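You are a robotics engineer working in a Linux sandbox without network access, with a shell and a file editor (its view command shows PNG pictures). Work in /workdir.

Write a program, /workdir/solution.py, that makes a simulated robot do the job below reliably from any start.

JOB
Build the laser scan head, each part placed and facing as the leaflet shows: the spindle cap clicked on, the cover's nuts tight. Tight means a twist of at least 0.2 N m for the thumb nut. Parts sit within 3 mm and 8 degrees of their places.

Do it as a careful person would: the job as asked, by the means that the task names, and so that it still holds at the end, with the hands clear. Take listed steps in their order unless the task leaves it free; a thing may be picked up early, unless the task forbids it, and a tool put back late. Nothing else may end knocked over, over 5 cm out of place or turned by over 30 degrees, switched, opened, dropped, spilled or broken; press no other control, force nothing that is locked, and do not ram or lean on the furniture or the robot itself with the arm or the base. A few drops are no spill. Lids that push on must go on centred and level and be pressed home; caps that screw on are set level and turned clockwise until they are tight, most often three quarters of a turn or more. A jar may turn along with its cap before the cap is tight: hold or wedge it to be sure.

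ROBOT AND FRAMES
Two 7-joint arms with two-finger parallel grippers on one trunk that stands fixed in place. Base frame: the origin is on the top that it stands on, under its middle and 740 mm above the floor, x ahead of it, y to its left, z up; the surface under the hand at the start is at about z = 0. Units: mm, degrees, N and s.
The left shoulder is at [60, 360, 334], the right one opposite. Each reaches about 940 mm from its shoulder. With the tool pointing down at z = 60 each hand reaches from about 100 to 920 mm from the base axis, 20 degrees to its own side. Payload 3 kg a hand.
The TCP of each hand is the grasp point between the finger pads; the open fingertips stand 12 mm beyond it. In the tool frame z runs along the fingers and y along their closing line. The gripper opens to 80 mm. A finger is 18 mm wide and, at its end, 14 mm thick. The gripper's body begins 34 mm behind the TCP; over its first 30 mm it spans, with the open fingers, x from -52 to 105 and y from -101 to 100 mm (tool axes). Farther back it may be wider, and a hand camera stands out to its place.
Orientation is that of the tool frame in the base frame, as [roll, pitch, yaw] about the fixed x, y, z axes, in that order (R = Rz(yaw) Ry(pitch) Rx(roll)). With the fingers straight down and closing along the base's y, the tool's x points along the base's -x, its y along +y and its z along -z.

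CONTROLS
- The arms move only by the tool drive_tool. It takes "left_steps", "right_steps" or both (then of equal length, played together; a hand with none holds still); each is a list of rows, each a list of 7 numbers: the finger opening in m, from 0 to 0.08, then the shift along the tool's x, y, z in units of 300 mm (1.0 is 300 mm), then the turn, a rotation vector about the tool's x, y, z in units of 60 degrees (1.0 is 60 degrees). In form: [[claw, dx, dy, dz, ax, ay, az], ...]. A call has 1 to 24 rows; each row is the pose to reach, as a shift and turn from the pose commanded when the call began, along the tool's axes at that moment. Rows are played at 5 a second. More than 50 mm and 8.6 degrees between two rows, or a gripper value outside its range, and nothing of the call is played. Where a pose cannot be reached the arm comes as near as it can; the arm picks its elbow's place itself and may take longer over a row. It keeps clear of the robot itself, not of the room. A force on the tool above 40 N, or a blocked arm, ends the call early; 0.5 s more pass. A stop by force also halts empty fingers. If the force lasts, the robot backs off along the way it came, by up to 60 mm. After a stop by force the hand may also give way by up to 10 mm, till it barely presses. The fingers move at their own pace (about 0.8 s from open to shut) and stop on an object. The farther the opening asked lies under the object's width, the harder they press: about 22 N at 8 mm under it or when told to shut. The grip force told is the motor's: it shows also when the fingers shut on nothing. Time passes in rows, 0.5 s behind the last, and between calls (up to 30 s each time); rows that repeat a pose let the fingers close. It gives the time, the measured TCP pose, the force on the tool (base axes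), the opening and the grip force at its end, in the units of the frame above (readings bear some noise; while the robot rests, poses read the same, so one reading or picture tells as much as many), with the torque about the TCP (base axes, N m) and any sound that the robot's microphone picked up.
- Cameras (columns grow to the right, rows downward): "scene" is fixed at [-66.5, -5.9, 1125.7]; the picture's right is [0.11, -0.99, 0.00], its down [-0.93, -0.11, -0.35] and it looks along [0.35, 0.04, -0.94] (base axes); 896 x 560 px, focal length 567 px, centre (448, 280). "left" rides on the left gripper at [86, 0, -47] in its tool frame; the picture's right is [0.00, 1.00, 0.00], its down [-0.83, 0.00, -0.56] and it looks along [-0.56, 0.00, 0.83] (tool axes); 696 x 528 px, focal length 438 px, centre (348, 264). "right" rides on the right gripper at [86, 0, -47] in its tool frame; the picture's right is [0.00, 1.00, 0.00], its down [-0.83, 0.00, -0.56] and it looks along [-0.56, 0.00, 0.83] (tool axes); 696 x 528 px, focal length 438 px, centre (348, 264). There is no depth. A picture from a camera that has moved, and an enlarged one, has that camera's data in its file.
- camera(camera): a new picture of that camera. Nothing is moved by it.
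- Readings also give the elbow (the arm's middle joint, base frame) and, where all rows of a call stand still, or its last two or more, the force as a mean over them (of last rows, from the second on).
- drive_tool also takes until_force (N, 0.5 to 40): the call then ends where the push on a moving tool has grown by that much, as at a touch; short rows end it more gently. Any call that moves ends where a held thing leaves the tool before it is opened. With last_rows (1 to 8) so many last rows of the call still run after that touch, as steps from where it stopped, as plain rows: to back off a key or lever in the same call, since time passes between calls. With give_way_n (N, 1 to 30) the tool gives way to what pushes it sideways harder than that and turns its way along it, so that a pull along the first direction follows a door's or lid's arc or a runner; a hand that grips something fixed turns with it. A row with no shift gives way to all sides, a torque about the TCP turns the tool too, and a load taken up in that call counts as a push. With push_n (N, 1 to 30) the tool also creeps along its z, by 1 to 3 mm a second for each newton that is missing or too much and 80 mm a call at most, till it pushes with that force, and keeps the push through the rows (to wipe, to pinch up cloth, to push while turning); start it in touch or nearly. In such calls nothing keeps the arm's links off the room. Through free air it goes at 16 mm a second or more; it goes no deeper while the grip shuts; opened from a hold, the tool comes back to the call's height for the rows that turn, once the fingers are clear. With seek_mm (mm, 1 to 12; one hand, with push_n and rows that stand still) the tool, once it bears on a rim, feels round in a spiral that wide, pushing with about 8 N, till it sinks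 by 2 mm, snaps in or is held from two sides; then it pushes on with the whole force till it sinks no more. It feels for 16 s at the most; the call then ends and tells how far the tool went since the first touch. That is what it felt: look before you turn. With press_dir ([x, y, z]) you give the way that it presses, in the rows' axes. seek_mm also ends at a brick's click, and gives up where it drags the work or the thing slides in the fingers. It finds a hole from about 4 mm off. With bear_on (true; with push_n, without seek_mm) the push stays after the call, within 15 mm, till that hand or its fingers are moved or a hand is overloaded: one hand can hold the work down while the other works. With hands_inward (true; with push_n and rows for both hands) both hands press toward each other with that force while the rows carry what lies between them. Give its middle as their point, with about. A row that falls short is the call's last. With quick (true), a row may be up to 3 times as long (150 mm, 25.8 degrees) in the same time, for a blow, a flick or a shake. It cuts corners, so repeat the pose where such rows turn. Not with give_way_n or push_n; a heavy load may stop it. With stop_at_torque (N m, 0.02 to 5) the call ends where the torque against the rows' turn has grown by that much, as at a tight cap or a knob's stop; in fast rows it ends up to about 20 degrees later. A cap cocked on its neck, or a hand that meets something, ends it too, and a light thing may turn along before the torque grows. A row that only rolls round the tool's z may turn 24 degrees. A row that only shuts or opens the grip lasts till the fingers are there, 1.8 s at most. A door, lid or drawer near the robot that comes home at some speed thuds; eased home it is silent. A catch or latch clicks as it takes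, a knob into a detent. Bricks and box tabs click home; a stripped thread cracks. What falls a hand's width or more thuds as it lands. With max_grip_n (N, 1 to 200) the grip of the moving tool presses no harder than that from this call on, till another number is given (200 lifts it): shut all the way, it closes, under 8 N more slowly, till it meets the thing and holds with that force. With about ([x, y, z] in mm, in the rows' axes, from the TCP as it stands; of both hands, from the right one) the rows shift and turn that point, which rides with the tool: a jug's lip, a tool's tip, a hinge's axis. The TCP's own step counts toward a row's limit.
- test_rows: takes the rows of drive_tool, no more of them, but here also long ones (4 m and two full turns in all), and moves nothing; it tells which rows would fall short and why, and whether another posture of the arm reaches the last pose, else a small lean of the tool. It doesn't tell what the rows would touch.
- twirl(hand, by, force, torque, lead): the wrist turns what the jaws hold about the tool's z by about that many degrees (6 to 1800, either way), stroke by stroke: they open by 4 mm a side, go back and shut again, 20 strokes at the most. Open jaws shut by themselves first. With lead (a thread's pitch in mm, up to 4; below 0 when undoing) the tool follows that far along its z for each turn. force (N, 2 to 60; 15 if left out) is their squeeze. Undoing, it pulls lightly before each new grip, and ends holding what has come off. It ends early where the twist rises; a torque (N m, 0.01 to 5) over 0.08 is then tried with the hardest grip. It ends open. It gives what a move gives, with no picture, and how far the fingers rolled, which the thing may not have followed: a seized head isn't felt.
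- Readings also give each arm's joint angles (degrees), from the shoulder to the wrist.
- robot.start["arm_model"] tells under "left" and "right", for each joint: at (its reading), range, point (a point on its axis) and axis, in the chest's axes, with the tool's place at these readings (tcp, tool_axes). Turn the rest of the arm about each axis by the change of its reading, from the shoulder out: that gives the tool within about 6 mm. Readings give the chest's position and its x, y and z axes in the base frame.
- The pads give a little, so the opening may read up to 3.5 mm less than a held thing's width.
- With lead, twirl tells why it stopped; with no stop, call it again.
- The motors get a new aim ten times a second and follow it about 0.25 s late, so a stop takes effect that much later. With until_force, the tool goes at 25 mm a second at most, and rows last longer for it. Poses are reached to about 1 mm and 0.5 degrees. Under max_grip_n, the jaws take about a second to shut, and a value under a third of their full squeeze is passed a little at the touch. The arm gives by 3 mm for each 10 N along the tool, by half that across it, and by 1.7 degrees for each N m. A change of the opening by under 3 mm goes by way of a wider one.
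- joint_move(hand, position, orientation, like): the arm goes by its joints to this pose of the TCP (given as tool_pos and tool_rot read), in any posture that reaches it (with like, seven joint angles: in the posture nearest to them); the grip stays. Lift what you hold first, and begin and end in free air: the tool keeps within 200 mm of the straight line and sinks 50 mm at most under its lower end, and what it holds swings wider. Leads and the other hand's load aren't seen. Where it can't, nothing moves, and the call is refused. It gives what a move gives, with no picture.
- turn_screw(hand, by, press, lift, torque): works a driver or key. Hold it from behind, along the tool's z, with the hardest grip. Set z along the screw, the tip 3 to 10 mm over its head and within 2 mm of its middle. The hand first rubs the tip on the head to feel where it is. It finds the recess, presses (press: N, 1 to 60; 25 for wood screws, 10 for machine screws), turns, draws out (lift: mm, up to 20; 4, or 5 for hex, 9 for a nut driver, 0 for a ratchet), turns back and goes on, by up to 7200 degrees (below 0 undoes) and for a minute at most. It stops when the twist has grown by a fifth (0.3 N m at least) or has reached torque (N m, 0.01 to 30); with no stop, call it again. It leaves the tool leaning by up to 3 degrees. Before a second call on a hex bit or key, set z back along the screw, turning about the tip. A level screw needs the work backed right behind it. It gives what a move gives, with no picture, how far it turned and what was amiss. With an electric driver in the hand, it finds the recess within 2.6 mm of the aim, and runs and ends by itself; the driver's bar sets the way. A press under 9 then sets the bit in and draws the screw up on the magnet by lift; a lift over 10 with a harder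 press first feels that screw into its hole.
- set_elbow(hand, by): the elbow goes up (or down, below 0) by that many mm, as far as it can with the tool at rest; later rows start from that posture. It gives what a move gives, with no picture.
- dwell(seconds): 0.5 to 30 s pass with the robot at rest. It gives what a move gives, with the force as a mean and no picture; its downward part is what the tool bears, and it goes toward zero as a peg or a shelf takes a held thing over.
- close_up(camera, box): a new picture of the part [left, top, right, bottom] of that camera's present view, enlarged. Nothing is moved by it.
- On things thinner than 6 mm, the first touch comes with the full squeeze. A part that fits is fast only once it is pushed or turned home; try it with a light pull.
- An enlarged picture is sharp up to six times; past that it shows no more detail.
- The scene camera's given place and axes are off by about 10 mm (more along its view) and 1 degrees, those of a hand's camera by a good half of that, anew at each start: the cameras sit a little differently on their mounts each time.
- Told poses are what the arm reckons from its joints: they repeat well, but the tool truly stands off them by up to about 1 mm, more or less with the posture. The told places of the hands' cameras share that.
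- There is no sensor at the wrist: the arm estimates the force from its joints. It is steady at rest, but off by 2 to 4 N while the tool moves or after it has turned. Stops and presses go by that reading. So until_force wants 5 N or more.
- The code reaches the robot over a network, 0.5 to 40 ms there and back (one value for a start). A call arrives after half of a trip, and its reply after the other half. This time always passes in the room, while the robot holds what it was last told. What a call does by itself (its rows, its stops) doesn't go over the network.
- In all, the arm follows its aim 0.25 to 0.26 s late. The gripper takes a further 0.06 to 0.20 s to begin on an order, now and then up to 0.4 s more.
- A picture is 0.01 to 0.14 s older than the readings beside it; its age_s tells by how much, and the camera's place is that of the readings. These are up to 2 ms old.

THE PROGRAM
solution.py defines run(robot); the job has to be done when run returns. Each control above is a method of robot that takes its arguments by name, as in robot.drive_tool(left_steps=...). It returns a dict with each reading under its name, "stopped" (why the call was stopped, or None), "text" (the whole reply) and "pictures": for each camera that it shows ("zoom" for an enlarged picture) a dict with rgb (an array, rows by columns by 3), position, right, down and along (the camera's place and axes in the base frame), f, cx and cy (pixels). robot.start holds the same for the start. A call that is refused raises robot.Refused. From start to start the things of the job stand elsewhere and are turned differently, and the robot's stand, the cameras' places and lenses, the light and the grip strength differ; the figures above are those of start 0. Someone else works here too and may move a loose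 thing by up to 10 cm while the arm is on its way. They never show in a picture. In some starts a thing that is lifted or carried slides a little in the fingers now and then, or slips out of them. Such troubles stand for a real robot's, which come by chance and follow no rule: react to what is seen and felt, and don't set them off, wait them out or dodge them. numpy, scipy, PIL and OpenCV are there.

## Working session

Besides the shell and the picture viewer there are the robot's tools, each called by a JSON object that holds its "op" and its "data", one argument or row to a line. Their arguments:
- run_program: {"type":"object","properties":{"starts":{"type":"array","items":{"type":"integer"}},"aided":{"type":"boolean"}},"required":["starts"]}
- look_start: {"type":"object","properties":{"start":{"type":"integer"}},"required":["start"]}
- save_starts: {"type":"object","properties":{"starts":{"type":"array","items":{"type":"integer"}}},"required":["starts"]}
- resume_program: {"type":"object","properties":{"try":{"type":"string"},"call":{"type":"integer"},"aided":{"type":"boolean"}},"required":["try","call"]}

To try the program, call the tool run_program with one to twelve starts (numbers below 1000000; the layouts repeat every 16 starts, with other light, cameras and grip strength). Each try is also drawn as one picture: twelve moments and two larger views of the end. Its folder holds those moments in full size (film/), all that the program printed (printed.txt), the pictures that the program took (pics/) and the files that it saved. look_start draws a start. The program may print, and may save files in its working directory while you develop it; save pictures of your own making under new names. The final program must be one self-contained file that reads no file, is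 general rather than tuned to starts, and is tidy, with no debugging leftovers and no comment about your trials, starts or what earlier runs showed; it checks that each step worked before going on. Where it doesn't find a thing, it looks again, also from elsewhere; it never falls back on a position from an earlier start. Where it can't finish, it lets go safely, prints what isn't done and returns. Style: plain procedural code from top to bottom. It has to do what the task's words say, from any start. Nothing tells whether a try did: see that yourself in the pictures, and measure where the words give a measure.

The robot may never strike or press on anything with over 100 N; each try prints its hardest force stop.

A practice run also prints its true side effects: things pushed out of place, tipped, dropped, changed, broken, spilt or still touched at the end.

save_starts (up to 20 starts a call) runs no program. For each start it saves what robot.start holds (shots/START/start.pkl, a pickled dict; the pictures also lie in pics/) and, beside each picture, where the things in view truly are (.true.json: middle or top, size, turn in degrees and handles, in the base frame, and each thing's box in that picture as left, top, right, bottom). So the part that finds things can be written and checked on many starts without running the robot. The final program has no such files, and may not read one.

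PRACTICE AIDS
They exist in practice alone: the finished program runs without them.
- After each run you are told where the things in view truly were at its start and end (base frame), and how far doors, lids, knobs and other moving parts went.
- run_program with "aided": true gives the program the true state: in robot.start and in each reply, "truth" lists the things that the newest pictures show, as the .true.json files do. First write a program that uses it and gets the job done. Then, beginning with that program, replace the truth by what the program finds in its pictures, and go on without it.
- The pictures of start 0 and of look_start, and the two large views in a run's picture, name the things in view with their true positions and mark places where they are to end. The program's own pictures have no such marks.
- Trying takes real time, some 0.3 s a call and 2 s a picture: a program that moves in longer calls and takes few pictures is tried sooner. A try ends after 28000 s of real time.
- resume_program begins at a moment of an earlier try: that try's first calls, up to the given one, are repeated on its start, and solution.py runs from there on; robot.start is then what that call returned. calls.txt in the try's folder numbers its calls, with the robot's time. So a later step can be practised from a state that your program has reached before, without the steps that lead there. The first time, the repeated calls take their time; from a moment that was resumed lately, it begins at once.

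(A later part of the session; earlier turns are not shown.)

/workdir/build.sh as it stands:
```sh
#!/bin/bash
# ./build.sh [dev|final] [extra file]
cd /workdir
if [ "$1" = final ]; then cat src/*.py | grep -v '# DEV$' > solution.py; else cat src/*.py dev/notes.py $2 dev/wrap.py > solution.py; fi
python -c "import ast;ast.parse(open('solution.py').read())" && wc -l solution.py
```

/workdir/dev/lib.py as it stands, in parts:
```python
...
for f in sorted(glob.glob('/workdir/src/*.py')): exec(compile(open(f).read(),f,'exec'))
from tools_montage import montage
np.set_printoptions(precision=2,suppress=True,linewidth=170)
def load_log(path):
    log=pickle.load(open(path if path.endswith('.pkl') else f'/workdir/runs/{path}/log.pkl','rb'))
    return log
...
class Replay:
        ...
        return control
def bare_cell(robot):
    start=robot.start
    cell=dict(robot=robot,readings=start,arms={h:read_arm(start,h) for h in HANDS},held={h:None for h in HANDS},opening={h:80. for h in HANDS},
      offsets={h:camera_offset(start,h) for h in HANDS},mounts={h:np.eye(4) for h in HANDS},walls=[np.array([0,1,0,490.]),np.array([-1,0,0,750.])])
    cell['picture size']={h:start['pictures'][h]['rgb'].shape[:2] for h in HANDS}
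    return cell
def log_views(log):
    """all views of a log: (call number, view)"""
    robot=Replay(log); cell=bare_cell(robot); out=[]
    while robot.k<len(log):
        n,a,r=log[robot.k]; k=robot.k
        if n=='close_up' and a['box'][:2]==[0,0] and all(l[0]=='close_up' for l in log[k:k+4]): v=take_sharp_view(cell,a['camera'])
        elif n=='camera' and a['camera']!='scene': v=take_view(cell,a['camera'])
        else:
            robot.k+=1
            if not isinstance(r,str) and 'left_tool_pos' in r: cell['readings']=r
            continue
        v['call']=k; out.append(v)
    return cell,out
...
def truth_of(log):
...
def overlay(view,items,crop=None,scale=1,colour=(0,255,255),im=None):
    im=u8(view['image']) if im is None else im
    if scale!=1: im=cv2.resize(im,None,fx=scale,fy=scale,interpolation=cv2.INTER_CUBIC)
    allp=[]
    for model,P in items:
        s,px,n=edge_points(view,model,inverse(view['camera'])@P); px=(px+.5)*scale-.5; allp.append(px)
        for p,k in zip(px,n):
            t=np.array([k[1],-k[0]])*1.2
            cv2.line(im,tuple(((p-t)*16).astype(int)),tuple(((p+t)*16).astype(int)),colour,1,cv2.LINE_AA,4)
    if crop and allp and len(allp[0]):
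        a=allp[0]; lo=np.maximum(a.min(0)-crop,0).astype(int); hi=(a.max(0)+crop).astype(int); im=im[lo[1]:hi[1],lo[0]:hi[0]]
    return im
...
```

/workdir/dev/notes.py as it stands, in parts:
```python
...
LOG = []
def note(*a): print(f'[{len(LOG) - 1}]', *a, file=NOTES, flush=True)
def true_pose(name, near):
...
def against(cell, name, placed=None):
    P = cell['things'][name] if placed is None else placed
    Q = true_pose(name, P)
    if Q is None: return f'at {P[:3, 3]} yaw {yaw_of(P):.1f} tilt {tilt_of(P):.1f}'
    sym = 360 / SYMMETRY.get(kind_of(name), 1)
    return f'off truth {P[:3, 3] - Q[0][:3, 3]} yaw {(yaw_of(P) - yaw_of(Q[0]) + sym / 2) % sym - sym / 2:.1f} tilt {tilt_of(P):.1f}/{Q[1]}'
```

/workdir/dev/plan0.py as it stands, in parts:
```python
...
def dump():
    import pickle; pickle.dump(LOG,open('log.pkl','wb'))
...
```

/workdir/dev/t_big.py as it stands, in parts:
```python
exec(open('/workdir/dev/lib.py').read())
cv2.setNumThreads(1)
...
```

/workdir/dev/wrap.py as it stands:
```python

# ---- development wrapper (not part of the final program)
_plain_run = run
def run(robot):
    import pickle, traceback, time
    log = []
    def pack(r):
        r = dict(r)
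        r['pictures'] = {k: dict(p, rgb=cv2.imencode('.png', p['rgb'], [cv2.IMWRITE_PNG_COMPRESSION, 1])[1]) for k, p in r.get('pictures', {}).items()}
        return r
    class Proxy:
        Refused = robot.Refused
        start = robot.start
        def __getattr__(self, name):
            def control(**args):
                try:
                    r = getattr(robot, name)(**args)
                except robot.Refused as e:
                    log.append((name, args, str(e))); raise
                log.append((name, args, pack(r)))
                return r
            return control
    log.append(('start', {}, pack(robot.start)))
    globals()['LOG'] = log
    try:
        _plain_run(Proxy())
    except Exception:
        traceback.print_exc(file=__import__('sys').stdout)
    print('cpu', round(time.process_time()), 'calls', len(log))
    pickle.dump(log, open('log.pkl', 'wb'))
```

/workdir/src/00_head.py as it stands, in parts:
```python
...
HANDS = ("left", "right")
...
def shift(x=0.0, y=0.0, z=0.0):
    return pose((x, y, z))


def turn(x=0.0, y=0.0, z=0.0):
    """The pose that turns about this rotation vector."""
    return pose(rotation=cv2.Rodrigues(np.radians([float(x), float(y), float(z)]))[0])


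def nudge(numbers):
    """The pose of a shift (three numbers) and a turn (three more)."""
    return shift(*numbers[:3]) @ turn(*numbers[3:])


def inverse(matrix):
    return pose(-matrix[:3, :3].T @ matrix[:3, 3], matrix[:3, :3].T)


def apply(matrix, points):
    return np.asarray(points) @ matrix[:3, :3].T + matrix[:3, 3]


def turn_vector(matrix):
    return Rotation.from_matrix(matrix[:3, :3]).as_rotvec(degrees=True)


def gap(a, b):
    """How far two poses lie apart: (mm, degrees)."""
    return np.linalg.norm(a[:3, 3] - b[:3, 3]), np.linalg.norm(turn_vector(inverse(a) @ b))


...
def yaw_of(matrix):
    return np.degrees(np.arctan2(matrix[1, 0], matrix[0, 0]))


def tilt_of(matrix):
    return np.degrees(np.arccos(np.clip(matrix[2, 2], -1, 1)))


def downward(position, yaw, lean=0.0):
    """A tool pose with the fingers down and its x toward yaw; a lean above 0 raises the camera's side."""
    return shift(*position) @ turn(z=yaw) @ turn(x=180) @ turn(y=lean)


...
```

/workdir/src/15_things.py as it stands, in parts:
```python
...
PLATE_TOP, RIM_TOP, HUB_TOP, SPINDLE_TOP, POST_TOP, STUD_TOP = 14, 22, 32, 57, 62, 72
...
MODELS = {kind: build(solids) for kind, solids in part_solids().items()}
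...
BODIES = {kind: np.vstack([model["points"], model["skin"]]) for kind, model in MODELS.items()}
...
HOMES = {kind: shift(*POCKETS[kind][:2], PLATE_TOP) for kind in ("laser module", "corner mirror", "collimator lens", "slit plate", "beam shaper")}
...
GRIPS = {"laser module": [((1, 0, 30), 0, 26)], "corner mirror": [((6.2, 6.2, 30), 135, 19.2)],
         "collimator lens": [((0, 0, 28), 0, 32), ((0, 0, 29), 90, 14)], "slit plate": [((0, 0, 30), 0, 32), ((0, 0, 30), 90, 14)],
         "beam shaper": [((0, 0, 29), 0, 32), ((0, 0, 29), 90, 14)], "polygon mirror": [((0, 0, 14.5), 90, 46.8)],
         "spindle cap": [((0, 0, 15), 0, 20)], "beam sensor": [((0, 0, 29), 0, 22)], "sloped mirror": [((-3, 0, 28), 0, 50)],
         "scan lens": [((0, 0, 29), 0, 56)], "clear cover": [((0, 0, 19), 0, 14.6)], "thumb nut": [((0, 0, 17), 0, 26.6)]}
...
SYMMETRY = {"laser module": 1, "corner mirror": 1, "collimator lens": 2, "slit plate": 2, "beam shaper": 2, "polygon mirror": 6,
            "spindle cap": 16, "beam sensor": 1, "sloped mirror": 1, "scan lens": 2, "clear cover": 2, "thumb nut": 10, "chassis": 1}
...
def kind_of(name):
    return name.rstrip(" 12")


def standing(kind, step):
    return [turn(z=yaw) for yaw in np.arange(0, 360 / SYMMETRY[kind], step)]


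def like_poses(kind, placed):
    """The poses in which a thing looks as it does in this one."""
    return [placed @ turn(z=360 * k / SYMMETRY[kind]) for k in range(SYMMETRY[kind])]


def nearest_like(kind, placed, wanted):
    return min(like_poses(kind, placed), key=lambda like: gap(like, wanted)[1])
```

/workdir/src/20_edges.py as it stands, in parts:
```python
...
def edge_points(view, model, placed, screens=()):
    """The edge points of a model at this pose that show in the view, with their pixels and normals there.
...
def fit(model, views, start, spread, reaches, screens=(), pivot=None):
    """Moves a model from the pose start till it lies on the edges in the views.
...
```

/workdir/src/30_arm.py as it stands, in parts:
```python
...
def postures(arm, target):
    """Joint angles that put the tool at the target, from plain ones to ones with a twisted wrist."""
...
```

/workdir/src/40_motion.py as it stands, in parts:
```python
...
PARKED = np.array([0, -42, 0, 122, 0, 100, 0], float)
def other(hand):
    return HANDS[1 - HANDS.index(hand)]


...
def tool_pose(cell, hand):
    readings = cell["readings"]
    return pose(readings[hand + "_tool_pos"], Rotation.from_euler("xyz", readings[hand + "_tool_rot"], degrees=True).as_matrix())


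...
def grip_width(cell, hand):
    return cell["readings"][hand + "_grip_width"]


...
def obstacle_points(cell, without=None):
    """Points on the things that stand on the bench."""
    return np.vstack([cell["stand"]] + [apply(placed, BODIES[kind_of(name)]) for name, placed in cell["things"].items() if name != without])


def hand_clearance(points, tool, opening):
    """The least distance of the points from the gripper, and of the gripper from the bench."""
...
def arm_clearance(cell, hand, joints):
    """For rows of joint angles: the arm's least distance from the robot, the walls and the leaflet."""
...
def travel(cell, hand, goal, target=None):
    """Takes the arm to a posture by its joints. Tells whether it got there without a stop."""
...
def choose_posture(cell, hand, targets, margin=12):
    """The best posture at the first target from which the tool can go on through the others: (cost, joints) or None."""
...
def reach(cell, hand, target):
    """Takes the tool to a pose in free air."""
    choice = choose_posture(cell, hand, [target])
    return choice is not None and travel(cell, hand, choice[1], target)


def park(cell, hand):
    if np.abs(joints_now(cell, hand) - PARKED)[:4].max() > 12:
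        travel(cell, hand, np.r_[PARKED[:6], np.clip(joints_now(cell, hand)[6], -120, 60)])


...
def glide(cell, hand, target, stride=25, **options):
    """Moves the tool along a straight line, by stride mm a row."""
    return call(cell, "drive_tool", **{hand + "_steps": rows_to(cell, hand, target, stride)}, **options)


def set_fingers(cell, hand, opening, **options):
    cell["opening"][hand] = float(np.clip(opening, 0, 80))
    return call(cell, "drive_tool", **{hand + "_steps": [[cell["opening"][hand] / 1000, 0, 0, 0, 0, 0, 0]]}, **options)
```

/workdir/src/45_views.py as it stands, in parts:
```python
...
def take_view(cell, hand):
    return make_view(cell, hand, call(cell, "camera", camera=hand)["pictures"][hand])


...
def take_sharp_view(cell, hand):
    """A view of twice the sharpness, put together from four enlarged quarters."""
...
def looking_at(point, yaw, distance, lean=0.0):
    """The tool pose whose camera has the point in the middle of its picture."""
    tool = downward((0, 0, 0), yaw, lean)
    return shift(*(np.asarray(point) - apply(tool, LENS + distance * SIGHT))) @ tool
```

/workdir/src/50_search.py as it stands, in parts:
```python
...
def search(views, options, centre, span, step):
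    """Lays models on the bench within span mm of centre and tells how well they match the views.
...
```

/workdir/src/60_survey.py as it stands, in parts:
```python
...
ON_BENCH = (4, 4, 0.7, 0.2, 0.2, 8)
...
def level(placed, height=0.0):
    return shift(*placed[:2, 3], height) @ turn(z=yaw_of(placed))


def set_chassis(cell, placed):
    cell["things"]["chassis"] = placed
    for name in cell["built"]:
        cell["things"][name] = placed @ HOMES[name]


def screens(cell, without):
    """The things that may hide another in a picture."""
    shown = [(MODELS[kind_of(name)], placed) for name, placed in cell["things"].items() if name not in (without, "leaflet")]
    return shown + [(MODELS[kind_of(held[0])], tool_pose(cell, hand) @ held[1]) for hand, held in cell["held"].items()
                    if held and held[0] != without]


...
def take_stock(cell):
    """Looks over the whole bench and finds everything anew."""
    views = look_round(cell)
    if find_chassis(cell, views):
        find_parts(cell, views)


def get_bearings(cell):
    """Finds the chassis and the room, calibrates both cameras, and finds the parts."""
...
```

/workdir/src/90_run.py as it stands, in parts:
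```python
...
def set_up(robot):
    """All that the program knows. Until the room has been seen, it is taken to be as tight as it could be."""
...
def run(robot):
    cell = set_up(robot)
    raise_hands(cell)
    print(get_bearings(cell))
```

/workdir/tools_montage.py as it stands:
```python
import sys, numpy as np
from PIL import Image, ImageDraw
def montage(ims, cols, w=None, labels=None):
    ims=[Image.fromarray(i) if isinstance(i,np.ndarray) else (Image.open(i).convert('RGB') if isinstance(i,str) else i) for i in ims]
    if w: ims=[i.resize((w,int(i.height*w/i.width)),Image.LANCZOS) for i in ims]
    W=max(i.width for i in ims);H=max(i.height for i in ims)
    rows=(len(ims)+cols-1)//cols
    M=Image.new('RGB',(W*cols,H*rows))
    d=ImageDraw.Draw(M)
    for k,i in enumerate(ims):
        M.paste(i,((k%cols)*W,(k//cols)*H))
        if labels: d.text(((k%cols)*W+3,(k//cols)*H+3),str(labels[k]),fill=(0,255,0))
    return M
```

```bash
cd /workdir && sed -i 's/^ON_BENCH = .*/ON_BENCH = (4, 4, 0.05, 0.05, 0.05, 8)/' src/60_survey.py && cat > src/70_handling.py <<'EOF'

# ---------------------------------------------------------------- picking parts up and seating them

HOVER = 90
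IN_HAND = (3, 0.4, 2.5, 0.7, 5, 1.2)


def grips(kind):
    """Ways to grip a standing part, the plainest first: (cost, tool pose in the part's frame, width)."""
    for lean in (0,) if kind == "thumb nut" else (0, 15, -15, 30, -30):
        rise = 12 * np.cos(np.radians(lean)) + 9 * np.sin(np.radians(abs(lean))) - 12
        for position, yaw, width in GRIPS[kind]:
            for flip in (0, 180)[:1 + SYMMETRY[kind] % 2]:
                yield abs(lean) / 5 + (width < 15), shift(z=rise) @ downward(position, yaw + flip, lean), width


def best_stance(cell, hand, poses, grip, opening, points):
    """The easiest of these poses of a part for the hand to be at with this grip: (cost, pose, posture above it)."""
    best = (np.inf, None, None)
    for placed in poses:
        tool = placed @ grip
        room = hand_clearance(points, tool, opening)
        cramped = np.inf if room < 2 else (max(0, 9 - room) / 4) ** 2
        choice = cramped < best[0] and choose_posture(cell, hand, [shift(z=HOVER) @ tool, tool])
        if choice and choice[0] + cramped < best[0]:
            best = (choice[0] + cramped, placed, choice[1])
    return best


def choose_plan(cell, name, goal):
    """The hand, the grip and the posture with which a part is best taken to its goal, or None."""
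    kind, points = kind_of(name), obstacle_points(cell, name)
    best = {"cost": np.inf}
    for cost, grip, width in grips(kind):
        for hand in HANDS:
            alone = {**cell, "readings": {**cell["readings"], other(hand) + "_joint angles": PARKED}}
            if cost < best["cost"]:
                taking, placed, posture = best_stance(alone, hand, like_poses(kind, cell["things"][name]), grip, width + 12, points)
                if cost + taking < best["cost"]:
                    total = cost + taking + best_stance(alone, hand, like_poses(kind, goal), grip, width + 8, points)[0]
                    if total < best["cost"]:
                        best = {"cost": total, "hand": hand, "grip": grip, "width": width, "pose": placed, "posture": posture}
    return best if np.isfinite(best["cost"]) else None


def rise(cell, hand, by):
    return glide(cell, hand, shift(z=by) @ tool_pose(cell, hand))


def find_again(cell, view, name, expected):
    """Looks for a standing part round the pose where it was last seen. Returns its pose or None."""
    kind = kind_of(name)
    (score, placed), = search([view], [(MODELS[kind], standing(kind, 200 / MODELS[kind]["radius"]))], (*expected[:2, 3], 15), 20, 1.2)
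    if placed is None:
        return None
    placed, quality = fit(MODELS[kind], [view], placed, ON_BENCH, (3, 2, 1.5, 1, 0.7), screens(cell, name))
    note("find again", name, round(score), round(quality, 2), against(cell, name, placed))  # DEV
    return nearest_like(kind, level(placed), expected) if score > 250 and quality > 0.35 else None


def pick(cell, name, plan):
    """Takes a part off the bench as planned. Tells whether the hand has it."""
    hand, grip, width, things = plan["hand"], plan["grip"], plan["width"], cell["things"]
    park(cell, other(hand))
    set_fingers(cell, hand, width + 12)
    if not travel(cell, hand, plan["posture"], shift(z=HOVER) @ plan["pose"] @ grip):
        return False
    placed = find_again(cell, take_view(cell, hand), name, plan["pose"])
    if placed is None:
        del things[name]
        return False
    things[name] = placed
    if hand_clearance(obstacle_points(cell, name), placed @ grip, width + 12) < 1:
        return False
    glide(cell, hand, shift(z=HOVER / 2) @ placed @ grip)
    stopped = glide(cell, hand, placed @ grip, 10, until_force=12)["stopped"]
    seen, quality = fit(MODELS[kind_of(name)], [take_view(cell, hand)], placed, ON_BENCH, (3, 2, 1.5, 1, 0.7, 0.5), screens(cell, name))
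    note("at grip", stopped, "tool off", gap(tool_pose(cell, hand), placed @ grip), "seen", (inverse(placed) @ seen)[:3, 3], round(yaw_of(inverse(placed) @ seen), 1), round(quality, 2))  # DEV
    if stopped:
        rise(cell, hand, HOVER)
        return False
    set_fingers(cell, hand, 0)
    cell["held"][hand] = (name, inverse(tool_pose(cell, hand)) @ things.pop(name))
    note("shut", grip_width(cell, hand), "of", width, cell["readings"][hand + "_gripper_force"])  # DEV
    rise(cell, hand, HOVER)
    note("lifted", grip_width(cell, hand), cell["readings"][hand + "_wrist_force"])  # DEV
    return abs(grip_width(cell, hand) - width + 1) < 3.5


def follow_chassis(cell, view):
    """Measures the chassis anew in a close view. Tells whether it was found."""
    known = cell["things"]["chassis"]
    placed, quality = fit(MODELS["chassis"], [view], level(known, known[2, 3]), (2, 2, 0.7, 0.1, 0.1, 0.7), (3, 2, 1.5, 1, 0.7, 0.5), screens(cell, "chassis"))
    note("chassis", round(quality, 2), (inverse(known) @ placed)[:3, 3], turn_vector(inverse(known) @ placed))  # DEV
    if quality > 0.5:
        set_chassis(cell, placed)
    return quality > 0.5


def measure_hold(cell, view):
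    """Measures how the part sits in the fingers. Tells whether it was found there."""
    name, hold = cell["held"][view["hand"]]
    placed, quality = fit(MODELS[kind_of(name)], [view], view["tool"] @ hold, IN_HAND, (3, 2, 1.5, 1, 0.7, 0.5, 0.4), pivot=view["tool"])
    change = inverse(view["tool"]) @ placed @ inverse(hold)  # DEV
    note("hold", round(quality, 2), change[:3, 3], turn_vector(change), against(cell, name, placed))  # DEV
    if quality > 0.35:
        cell["held"][view["hand"]] = (name, inverse(view["tool"]) @ placed)
    return quality > 0.35


def seat(cell, hand):
    """Carries the held part to its place on the chassis and sets it in."""
    name, hold = cell["held"][hand]
    kind, things, width = kind_of(name), cell["things"], grip_width(cell, hand)
    _, goal, posture = best_stance(cell, hand, like_poses(kind, things["chassis"] @ HOMES[name]), inverse(hold), width + 8, obstacle_points(cell))
    if goal is None or not travel(cell, hand, posture, shift(z=HOVER) @ goal @ inverse(hold)):
        return False
    home = inverse(things["chassis"]) @ goal

    def tool_at(height):
        return shift(z=height) @ things["chassis"] @ home @ inverse(cell["held"][hand][1])

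    entry = {"polygon mirror": SPINDLE_TOP, "spindle cap": SPINDLE_TOP, "clear cover": STUD_TOP, "thumb nut": STUD_TOP}.get(kind, RIM_TOP) - home[2, 3]
    for height in (entry + 8, entry + 3):
        view = take_view(cell, hand)
        measure_hold(cell, view)
        follow_chassis(cell, view)
        glide(cell, hand, tool_at(height))
        note("above", (inverse(tool_at(height)) @ tool_pose(cell, hand))[:3, 3], cell["readings"][hand + "_wrist_force"])  # DEV
    reply = glide(cell, hand, tool_at(-1), 3, until_force=10)
    note("down", reply["stopped"], (inverse(tool_at(0)) @ tool_pose(cell, hand))[:3, 3], reply[hand + "_wrist_force"], reply.get("sound"))  # DEV
    if kind in ("spindle cap", "thumb nut"):
        return False
    set_fingers(cell, hand, width + 8)
    cell["held"][hand] = None
    cell["built"].append(name)
    set_chassis(cell, things["chassis"])
    rise(cell, hand, HOVER)
    view = take_view(cell, hand)
    follow_chassis(cell, view)
    placed, quality = fit(MODELS[kind], [view], things[name], (1.5, 1.5, 2, 2, 2, 3), (3, 2, 1.5, 1, 0.7), screens(cell, name))
    note("seated", round(quality, 2), (inverse(things[name]) @ placed)[:3, 3], turn_vector(inverse(things[name]) @ placed), against(cell, name))  # DEV
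    return True


def install(cell, name):
    for _ in range(3):
        if name not in cell["things"]:
            take_stock(cell)
            continue
        plan = choose_plan(cell, name, cell["things"]["chassis"] @ HOMES[name])
        note("PLAN", name, plan and (plan["hand"], round(plan["cost"], 1), plan["width"], round(tilt_of(plan["grip"])), plan["posture"]))  # DEV
        if plan and pick(cell, name, plan):
            return seat(cell, plan["hand"])
    return False
EOF
python - <<'EOF'
s=open('/workdir/src/90_run.py').read()
s=s.replace('''    print(get_bearings(cell))
''','''    if get_bearings(cell):
        for name in HOMES:
            if not install(cell, name):
                print("Not done:", name)
                break
''')
open('/workdir/src/90_run.py','w').write(s)
s=open('/workdir/dev/lib.py').read()
s=s.replace("from tools_montage","exec(open('/workdir/dev/notes.py').read())\nfrom tools_montage")
s=s[:s.index("def bare_cell")]+"def bare_cell(robot): return set_up(robot)\n"+s[s.index("def log_views"):]
s=s.replace("edge_points(view,model,inverse(view['camera'])@P)","edge_points(view,model,P)")
open('/workdir/dev/lib.py','w').write(s)
EOF
cat > dev/t_plan.py <<'EOF'
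exec(open('/workdir/dev/lib.py').read())
def layout(s):
    log=load_log(f'009_start{s}'); robot=Replay(log); cell=set_up(robot); T=truth_of(log); n=0
    for k,P in T:
        if k=='thumb nut': n+=1; k+=f' {n}'
        cell['things'][k]=P
    P=cell['things']['leaflet']; cell['leaflet space']=cKDTree(apply(P,BODIES['leaflet']))
    wall={0:585,5:540,9:535,12:590}.get(s,635)
    cell['walls']=[np.array([0,1,0,wall-8.]),np.array([-1,0,0,P[0,3]+95])]
    cell['readings']=dict(cell['readings'],**{h+'_joint angles':PARKED for h in HANDS})
    return cell
if __name__=='__main__':
  for s in map(int,sys.argv[1:]):
    cell=layout(s); t0=time.time(); out=[]
    for name in HOMES:
        p=choose_plan(cell,name,cell['things']['chassis']@HOMES[name])
        if p is None: out.append(f'{name} NONE {cell["things"][name][:2,3]}')
        elif p['cost']>2.5: out.append(f'{name} {cell["things"][name][:2,3].round()} {p["hand"]} c={p["cost"]:.1f} lean={180-tilt_of(p["grip"]):.0f} j5={p["posture"][4]:.0f}')
        cell['built'].append(name); set_chassis(cell,cell['things']['chassis'])
    print(s,f't={time.time()-t0:.0f}','; '.join(out),flush=True)
EOF
export OMP_NUM_THREADS=1 OPENBLAS_NUM_THREADS=1; python dev/t_plan.py 0 1 2 3 4 5 > /tmp/a.txt & python dev/t_plan.py 7 9 11 12 13 14 > /tmp/b.txt; wait; cat /tmp/a.txt /tmp/b.txt; ./build.sh dev
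```

```text
0 t=13 corner mirror NONE [177. 185.]; collimator lens [252. 109.] left c=3.3 lean=0 j5=8; slit plate [145. 120.] right c=7.4 lean=15 j5=26; beam shaper [237. 336.] right c=11.5 lean=30 j5=18; polygon mirror [507. 273.] left c=3.9 lean=0 j5=0; spindle cap [294. 383.] right c=6.2 lean=0 j5=-47; sloped mirror [374. 456.] left c=2.8 lean=0 j5=-0; thumb nut 1 NONE [ 500. -366.]
1 t=7 laser module [379. 428.] left c=5.9 lean=0 j5=-28; corner mirror NONE [478. 217.]; collimator lens [291. 120.] right c=3.5 lean=15 j5=-6; slit plate NONE [481. 152.]; polygon mirror [485. -42.] right c=3.5 lean=15 j5=7; spindle cap [106.  94.] right c=6.8 lean=15 j5=18; beam sensor NONE [136.53 254.25]; sloped mirror NONE [100.  25.]; thumb nut 1 [ 566. -271.] right c=3.4 lean=0 j5=-0
2 t=8 laser module [339. 443.] right c=7.9 lean=30 j5=57; corner mirror NONE [547. 260.]; collimator lens NONE [471.   5.]; beam shaper NONE [119.  93.]; spindle cap [186. 188.] right c=3.2 lean=0 j5=-1; beam sensor [ 69. 139.] left c=16.6 lean=15 j5=154; sloped mirror [247. 127.] right c=3.1 lean=0 j5=0; thumb nut 1 [ 591. -367.] right c=7.7 lean=0 j5=0; thumb nut 2 NONE [ 538. -358.]
3 t=8 corner mirror NONE [188.  77.]; collimator lens [454.  68.] left c=3.5 lean=15 j5=2; slit plate NONE [132. 221.]; beam shaper NONE [150.  -8.]; spindle cap [129.  85.] right c=6.5 lean=15 j5=15; beam sensor NONE [302.77 151.39]; clear cover [ 339. -427.] left c=4.8 lean=15 j5=4; thumb nut 1 [171. -84.] left c=2.6 lean=0 j5=-0; thumb nut 2 NONE [ 212. -263.]
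4 t=7 corner mirror NONE [245. 229.]; slit plate NONE [504. 174.]; beam shaper [502. -34.] right c=4.4 lean=0 j5=-0; spindle cap [539. 341.] left c=2.8 lean=0 j5=-0; beam sensor [189. 171.] right c=5.2 lean=15 j5=-20; sloped mirror NONE [227. 331.]; clear cover [ 340. -485.] right c=5.2 lean=15 j5=-11
5 t=7 corner mirror NONE [175. 508.]; collimator lens [420. 376.] right c=6.9 lean=15 j5=-2; slit plate [261. 349.] right c=5.4 lean=15 j5=-11; beam shaper [356. 391.] right c=4.7 lean=15 j5=-3; spindle cap [212. 230.] right c=3.3 lean=0 j5=-22; sloped mirror [265. 227.] right c=6.7 lean=15 j5=16; clear cover [ 243. -339.] left c=6.4 lean=0 j5=-0; thumb nut 2 NONE [509. -29.]
7 t=6 laser module [383. 238.] left c=6.1 lean=0 j5=-0; corner mirror NONE [183. 254.]; beam shaper [461. -38.] left c=3.7 lean=15 j5=-2; spindle cap [286. 142.] right c=3.1 lean=0 j5=-12; beam sensor [390. 138.] left c=3.7 lean=0 j5=-0; sloped mirror [453. 118.] left c=3.4 lean=0 j5=-0; thumb nut 2 [ 269. -189.] left c=5.9 lean=0 j5=-0
9 t=7 corner mirror NONE [459. 221.]; collimator lens [508. -67.] right c=8.5 lean=15 j5=-20; beam shaper NONE [505. 141.]; polygon mirror [417. 376.] right c=3.6 lean=15 j5=-5; spindle cap [173. 327.] right c=13.4 lean=15 j5=-60; beam sensor [350. 250.] right c=3.6 lean=15 j5=-12; sloped mirror [199. 539.] left c=9.9 lean=15 j5=-71; scan lens [521. 354.] left c=5.6 lean=15 j5=-24; clear cover [ 291. -298.] left c=2.5 lean=0 j5=-0; thumb nut 1 [ 519. -305.] right c=5.0 lean=0 j5=0
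11 t=12 corner mirror NONE [310. 404.]; collimator lens NONE [97. 72.]; beam shaper [175. 222.] left c=15.3 lean=0 j5=161; spindle cap [241. 430.] right c=12.8 lean=15 j5=-61; beam sensor [325. 191.] right c=6.2 lean=15 j5=-13; clear cover NONE [ 230. -416.]; thumb nut 1 [ 584. -429.] right c=3.0 lean=0 j5=-0
12 t=7 laser module [381. 142.] right c=4.2 lean=0 j5=-1; corner mirror NONE [456. 362.]; beam shaper NONE [222. 399.]; polygon mirror [328. 311.] right c=3.8 lean=15 j5=7; spindle cap [459.  85.] right c=16.0 lean=30 j5=3; beam sensor NONE [115.23  85.39]; scan lens NONE [266. 156.]; thumb nut 1 [ 468. -382.] right c=6.5 lean=0 j5=-0; thumb nut 2 NONE [ 92. -49.]
13 t=15 corner mirror NONE [342. -26.]; slit plate [283. 307.] right c=5.3 lean=15 j5=-27; beam shaper [217. 341.] right c=17.9 lean=30 j5=20; polygon mirror [169. 119.] left c=6.3 lean=15 j5=-11; spindle cap [311. 368.] right c=6.7 lean=15 j5=9; beam sensor [245. 224.] left c=15.8 lean=30 j5=39; clear cover [ 241. -461.] left c=6.7 lean=15 j5=1; thumb nut 2 NONE [ 482. -169.]
14 t=9 corner mirror NONE [374. 336.]; beam shaper [204. 311.] right c=14.7 lean=30 j5=1; spindle cap [119. 189.] right c=9.6 lean=15 j5=18; beam sensor [336. 395.] left c=7.0 lean=15 j5=27; sloped mirror [185. 133.] right c=8.3 lean=15 j5=-3; scan lens [433. -48.] left c=2.7 lean=0 j5=0; clear cover [ 291. -424.] left c=4.6 lean=15 j5=-1
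1277 solution.py
```

```bash
cd /workdir && cat > /tmp/d.py <<'EOF'
__name__='x'
exec(open('/workdir/dev/t_plan.py').read())
def why(s,name,leans=(0,)):
    cell=layout(s)
    for n in HOMES:
        if n==name: break
        cell['built'].append(n)
    set_chassis(cell,cell['things']['chassis']); pts=obstacle_points(cell,name); kind=kind_of(name)
    print('==',s,name,cell['things'][name][:2,3],'chassis',cell['things']['chassis'][:2,3],round(yaw_of(cell['things']['chassis'])))
    for c,grip,w in grips(kind):
        if round(180-tilt_of(grip)) not in leans: continue
        for tag,P,o in(('pick',cell['things'][name],12),('place',cell['things']['chassis']@HOMES[name],8)):
            for like in like_poses(kind,P)[::max(1,SYMMETRY[kind]//4)]:
                T=like@grip; line=f'{tag} yaw {yaw_of(T):.0f} w{w} room {hand_clearance(pts,T,w+o):.1f}'
                for h in HANDS:
                    arm=cell['arms'][h]; J=postures(arm,shift(z=HOVER)@T); J2=postures(arm,T)
                    ch=choose_posture(cell,h,[shift(z=HOVER)@T,T])
                    line+=f' | {h} n={len(J)},{len(J2)} clear={arm_clearance(cell,h,J2).max() if len(J2) else -99:.0f} cost={ch[0] if ch else -1:.1f}'
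                print(line)
why(7,'corner mirror'); why(13,'thumb nut 2'); why(12,'scan lens'); why(9,'beam shaper'); why(3,'beam sensor')
EOF
python /tmp/d.py
```

```text
== 7 corner mirror [183. 254.] chassis [240. -13.] 8
pick yaw -166 w19.2 room 0.0 | left n=10,14 clear=4 cost=-1.0 | right n=18,17 clear=4 cost=-1.0
place yaw 143 w19.2 room 0.0 | left n=18,24 clear=159 cost=0.3 | right n=15,14 clear=154 cost=0.3
pick yaw 14 w19.2 room 0.0 | left n=10,15 clear=4 cost=-1.0 | right n=19,18 clear=4 cost=-1.0
place yaw -37 w19.2 room 0.0 | left n=18,19 clear=160 cost=0.5 | right n=20,19 clear=159 cost=0.3
== 13 thumb nut 2 [ 482. -169.] chassis [ 240. -181.] -6
pick yaw -101 w26.6 room 0.0 | left n=24,22 clear=8 cost=-1.0 | right n=19,19 clear=8 cost=-1.0
pick yaw -29 w26.6 room 2.1 | left n=18,17 clear=8 cost=-1.0 | right n=17,17 clear=8 cost=-1.0
pick yaw 43 w26.6 room 0.0 | left n=20,19 clear=14 cost=4.4 | right n=25,25 clear=14 cost=4.7
pick yaw 115 w26.6 room 0.0 | left n=20,19 clear=10 cost=-1.0 | right n=14,14 clear=10 cost=-1.0
pick yaw -173 w26.6 room 0.0 | left n=18,17 clear=59 cost=0.2 | right n=17,17 clear=59 cost=0.3
place yaw -6 w26.6 room 5.0 | left n=19,18 clear=8 cost=-1.0 | right n=0,19 clear=35 cost=-1.0
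place yaw 66 w26.6 room 5.0 | left n=21,19 clear=8 cost=-1.0 | right n=0,15 clear=24 cost=-1.0
place yaw 138 w26.6 room 5.0 | left n=18,17 clear=8 cost=-1.0 | right n=0,16 clear=24 cost=-1.0
place yaw -150 w26.6 room 5.0 | left n=27,25 clear=8 cost=-1.0 | right n=0,13 clear=44 cost=-1.0
place yaw -78 w26.6 room 5.0 | left n=15,14 clear=8 cost=-1.0 | right n=0,17 clear=24 cost=-1.0
== 12 scan lens [266. 156.] chassis [298. -54.] -87
pick yaw -14 w56 room 1.0 | left n=24,26 clear=129 cost=8.5 | right n=19,18 clear=130 cost=0.3
pick yaw 166 w56 room 1.0 | left n=24,24 clear=117 cost=9.3 | right n=15,14 clear=117 cost=0.2
place yaw -87 w56 room 9.0 | left n=27,25 clear=84 cost=0.8 | right n=21,21 clear=84 cost=0.8
place yaw 93 w56 room 9.0 | left n=21,19 clear=84 cost=0.2 | right n=24,24 clear=84 cost=4.9
== 9 beam shaper [505. 141.] chassis [263.  90.] -164
pick yaw 93 w32 room 0.0 | left n=19,19 clear=-15 cost=-1.0 | right n=24,22 clear=-15 cost=-1.0
pick yaw -87 w32 room 0.0 | left n=25,25 clear=-15 cost=-1.0 | right n=21,19 clear=-15 cost=-1.0
place yaw -164 w32 room 9.0 | left n=18,19 clear=29 cost=1.5 | right n=18,17 clear=30 cost=1.3
place yaw 16 w32 room 9.0 | left n=18,24 clear=113 cost=0.4 | right n=18,17 clear=113 cost=0.4
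pick yaw -177 w14 room 9.7 | left n=17,17 clear=38 cost=0.4 | right n=18,17 clear=38 cost=0.4
pick yaw 3 w14 room 0.0 | left n=17,17 clear=-20 cost=-1.0 | right n=18,17 clear=-20 cost=-1.0
place yaw -74 w14 room 0.0 | left n=22,27 clear=41 cost=0.6 | right n=21,19 clear=41 cost=0.3
place yaw 106 w14 room 0.0 | left n=21,20 clear=41 cost=0.4 | right n=24,22 clear=41 cost=5.4
== 3 beam sensor [302.77 151.39] chassis [321. -63.] -87
pick yaw -172 w22 room 0.0 | left n=24,24 clear=140 cost=2.8 | right n=18,17 clear=145 cost=0.2
place yaw -87 w22 room 5.0 | left n=27,27 clear=71 cost=3.7 | right n=21,19 clear=71 cost=0.3
pick yaw 8 w22 room 0.0 | left n=23,24 clear=140 cost=2.8 | right n=18,17 clear=156 cost=0.3
place yaw 93 w22 room 5.0 | left n=21,21 clear=71 cost=0.3 | right n=27,25 clear=71 cost=2.6
```

```bash
cd /workdir && cat > dev/x_hand.py <<'EOF'

def run(robot):
    cell=set_up(robot)
    cell['mounts']={'left':nudge([-4.52,0.83,8.15,-0.53,-0.23,-0.58]),'right':nudge([-0.88,-6.82,4.74,-0.54,0.53,0.16])}
    cell['things']={'chassis':shift(263,24)@turn(z=141)}
    cell['walls'][0][3]=530
    park(cell,'right')
    set_fingers(cell,'left',30)
    print(reach(cell,'left',downward((380,150,280),90)))
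    print(reach(cell,'right',looking_at((380,150,320),-90,330,-56)))
    take_view(cell,'right'); take_sharp_view(cell,'right')
    print(reach(cell,'left',downward((380,150,280),180)))
    take_sharp_view(cell,'right')
    park(cell,'left')
    print(reach(cell,'right',looking_at((20,0,90),-40,330,-30)))
    take_sharp_view(cell,'right')
    print(reach(cell,'right',looking_at((0,0,260),-35,420,-50)))
    take_sharp_view(cell,'right')
    park(cell,'right')
    print(reach(cell,'left',looking_at((20,0,90),55,300,-25)))
    take_sharp_view(cell,'left')
EOF
./build.sh dev dev/x_hand.py
```

```text
1298 solution.py
```

{"op": "resume_program", "data": {
  "try": "runs/010_start5",
  "call": 56
}}

```text
start 5: the program ran to its end; ended at 74 s after 0 calls; force stops 0; side effects: none; picture: runs/011_start5/film.png
truly, at the start (base frame, mm): scan head chassis middle [263.0, 24.0, 36.0], turned 141.0 degrees; laser module middle [542.0, 318.0, 21.0], turned -33.0 degrees; collimator lens middle [420.0, 376.0, 21.0], turned 77.0 degrees; slit plate middle [261.0, 349.0, 21.0], turned 176.0 degrees; beam shaper middle [356.0, 391.0, 18.0], turned -112.0 degrees; corner mirror middle [175.0, 508.0, 20.0], turned -126.0 degrees; scan lens middle [342.0, 257.0, 18.0], turned 73.0 degrees; sloped mirror middle [265.0, 227.0, 18.0], turned -37.0 degrees; beam sensor middle [476.0, 431.0, 16.0], turned 117.0 degrees; polygon mirror middle [444.0, 299.0, 7.0], turned -13.0 degrees; clear cover middle [243.0, -339.0, 12.0], turned -107.0 degrees; spindle cap middle [212.0, 230.0, 8.0], turned 153.0 degrees; thumb nut middle [494.0, -264.0, 9.0], turned -88.0 degrees; thumb nut middle [509.0, -29.0, 9.0], turned 110.0 degrees; leaflet middle [657.0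, -22.0, 133.0], turned -90.0 degrees
truly, at the end (base frame, mm): scan head chassis middle [263.0, 24.0, 36.0], turned 141.0 degrees; laser module middle [542.0, 318.0, 21.0], turned -33.0 degrees; collimator lens middle [420.0, 376.0, 21.0], turned 77.0 degrees; slit plate middle [261.0, 349.0, 21.0], turned 176.0 degrees; beam shaper middle [356.0, 391.0, 18.0], turned -112.0 degrees; corner mirror middle [175.0, 508.0, 20.0], turned -126.0 degrees; scan lens middle [342.0, 257.0, 18.0], turned 73.0 degrees; sloped mirror middle [265.0, 227.0, 18.0], turned -37.0 degrees; beam sensor middle [476.0, 431.0, 16.0], turned 117.0 degrees; polygon mirror middle [444.0, 299.0, 7.0], turned -13.0 degrees; clear cover middle [243.0, -339.0, 12.0], turned -107.0 degrees; spindle cap middle [212.0, 230.0, 8.0], turned 153.0 degrees; thumb nut middle [494.0, -264.0, 9.0], turned -88.0 degrees; thumb nut middle [509.0, -29.0, 9.0], turned 110.0 degrees; leaflet middle [657.0, -22.0, 133.0], turned -90.0 degrees
Traceback (most recent call last):
  File "solution.py", line 1294, in run
    _plain_run(Proxy())
    ~~~~~~~~~~^^^^^^^^^
  File "solution.py", line 1250, in run
    cell=set_up(robot)
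  File "solution.py", line 1206, in set_up
    "offsets": {hand: camera_offset(start, hand) for hand in HANDS},
                      ~~~~~~~~~~~~~^^^^^^^^^^^^^
  File "solution.py", line 683, in camera_offset
    return np.array(start["pictures"][hand]["position"]) - apply(tool, LENS)
                    ~~~~~~~~~~~~~~~~~^^^^^^
KeyError: 'left'
cpu 1 calls 1
```

```bash
cd /workdir && cat >> dev/notes.py <<'EOF'
BASE = 0
def checkpoint(cell):
    import pickle
    keep = {k: v for k, v in cell.items() if k not in ('robot', 'readings')}
    keep['readings'] = {k: v for k, v in cell['readings'].items() if k not in ('pictures', 'truth')}
    pickle.dump(keep, open(f'ck_{BASE + len(LOG) - 1}.pkl', 'wb'))
def restore(robot, path):
    import pickle
    global BASE
    BASE = int(path.split('ck_')[1][:-4])
    cell = pickle.load(open(path, 'rb')); cell['robot'] = robot
    return cell
EOF
sed -i "s/def note(\*a): print(f'\[{len(LOG) - 1}\]'/def note(*a): print(f'[{BASE + len(LOG) - 1}]'/" dev/notes.py
python - <<'EOF'
exec(open('/workdir/dev/lib.py').read())
log=load_log('010_start5'); cell=set_up(Replay(log)); cell['readings']=log[56][2]
LOG[:]=[0]*57; os.chdir('runs/010_start5'); checkpoint(cell)
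EOF
ls runs/010_start5; sed -i "s|cell=set_up(robot)|cell=restore(robot,'/workdir/runs/010_start5/ck_56.pkl')|" dev/x_hand.py; ./build.sh dev dev/x_hand.py
```

```text
calls.txt
ck_56.pkl
film
film.png
log.pkl
notes.txt
pics
printed.txt
solution.py
1310 solution.py
```

{"op": "resume_program", "data": {
  "try": "runs/010_start5",
  "call": 56
}}

```text
start 5: the program ran to its end; ended at 99 s after 31 calls; force stops 0; side effects: none; picture: runs/012_start5/film.png
truly, at the start (base frame, mm): scan head chassis middle [263.0, 24.0, 36.0], turned 141.0 degrees; laser module middle [542.0, 318.0, 21.0], turned -33.0 degrees; collimator lens middle [420.0, 376.0, 21.0], turned 77.0 degrees; slit plate middle [261.0, 349.0, 21.0], turned 176.0 degrees; beam shaper middle [356.0, 391.0, 18.0], turned -112.0 degrees; corner mirror middle [175.0, 508.0, 20.0], turned -126.0 degrees; scan lens middle [342.0, 257.0, 18.0], turned 73.0 degrees; sloped mirror middle [265.0, 227.0, 18.0], turned -37.0 degrees; beam sensor middle [476.0, 431.0, 16.0], turned 117.0 degrees; polygon mirror middle [444.0, 299.0, 7.0], turned -13.0 degrees; clear cover middle [243.0, -339.0, 12.0], turned -107.0 degrees; spindle cap middle [212.0, 230.0, 8.0], turned 153.0 degrees; thumb nut middle [494.0, -264.0, 9.0], turned -88.0 degrees; thumb nut middle [509.0, -29.0, 9.0], turned 110.0 degrees; leaflet middle [657.0, -22.0, 133.0], turned -90.0 degrees
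truly, at the end (base frame, mm): scan head chassis middle [263.0, 24.0, 36.0], turned 141.0 degrees; laser module middle [542.0, 318.0, 21.0], turned -33.0 degrees; collimator lens middle [420.0, 376.0, 21.0], turned 77.0 degrees; slit plate middle [261.0, 349.0, 21.0], turned 176.0 degrees; beam shaper middle [356.0, 391.0, 18.0], turned -112.0 degrees; corner mirror middle [175.0, 508.0, 20.0], turned -126.0 degrees; scan lens middle [342.0, 257.0, 18.0], turned 73.0 degrees; sloped mirror middle [265.0, 227.0, 18.0], turned -37.0 degrees; beam sensor middle [476.0, 431.0, 16.0], turned 117.0 degrees; polygon mirror middle [444.0, 299.0, 7.0], turned -13.0 degrees; clear cover middle [243.0, -339.0, 12.0], turned -107.0 degrees; spindle cap middle [212.0, 230.0, 8.0], turned 153.0 degrees; thumb nut middle [494.0, -264.0, 9.0], turned -88.0 degrees; thumb nut middle [509.0, -29.0, 9.0], turned 110.0 degrees
True
True
True
True
True
False
cpu 2 calls 32
```

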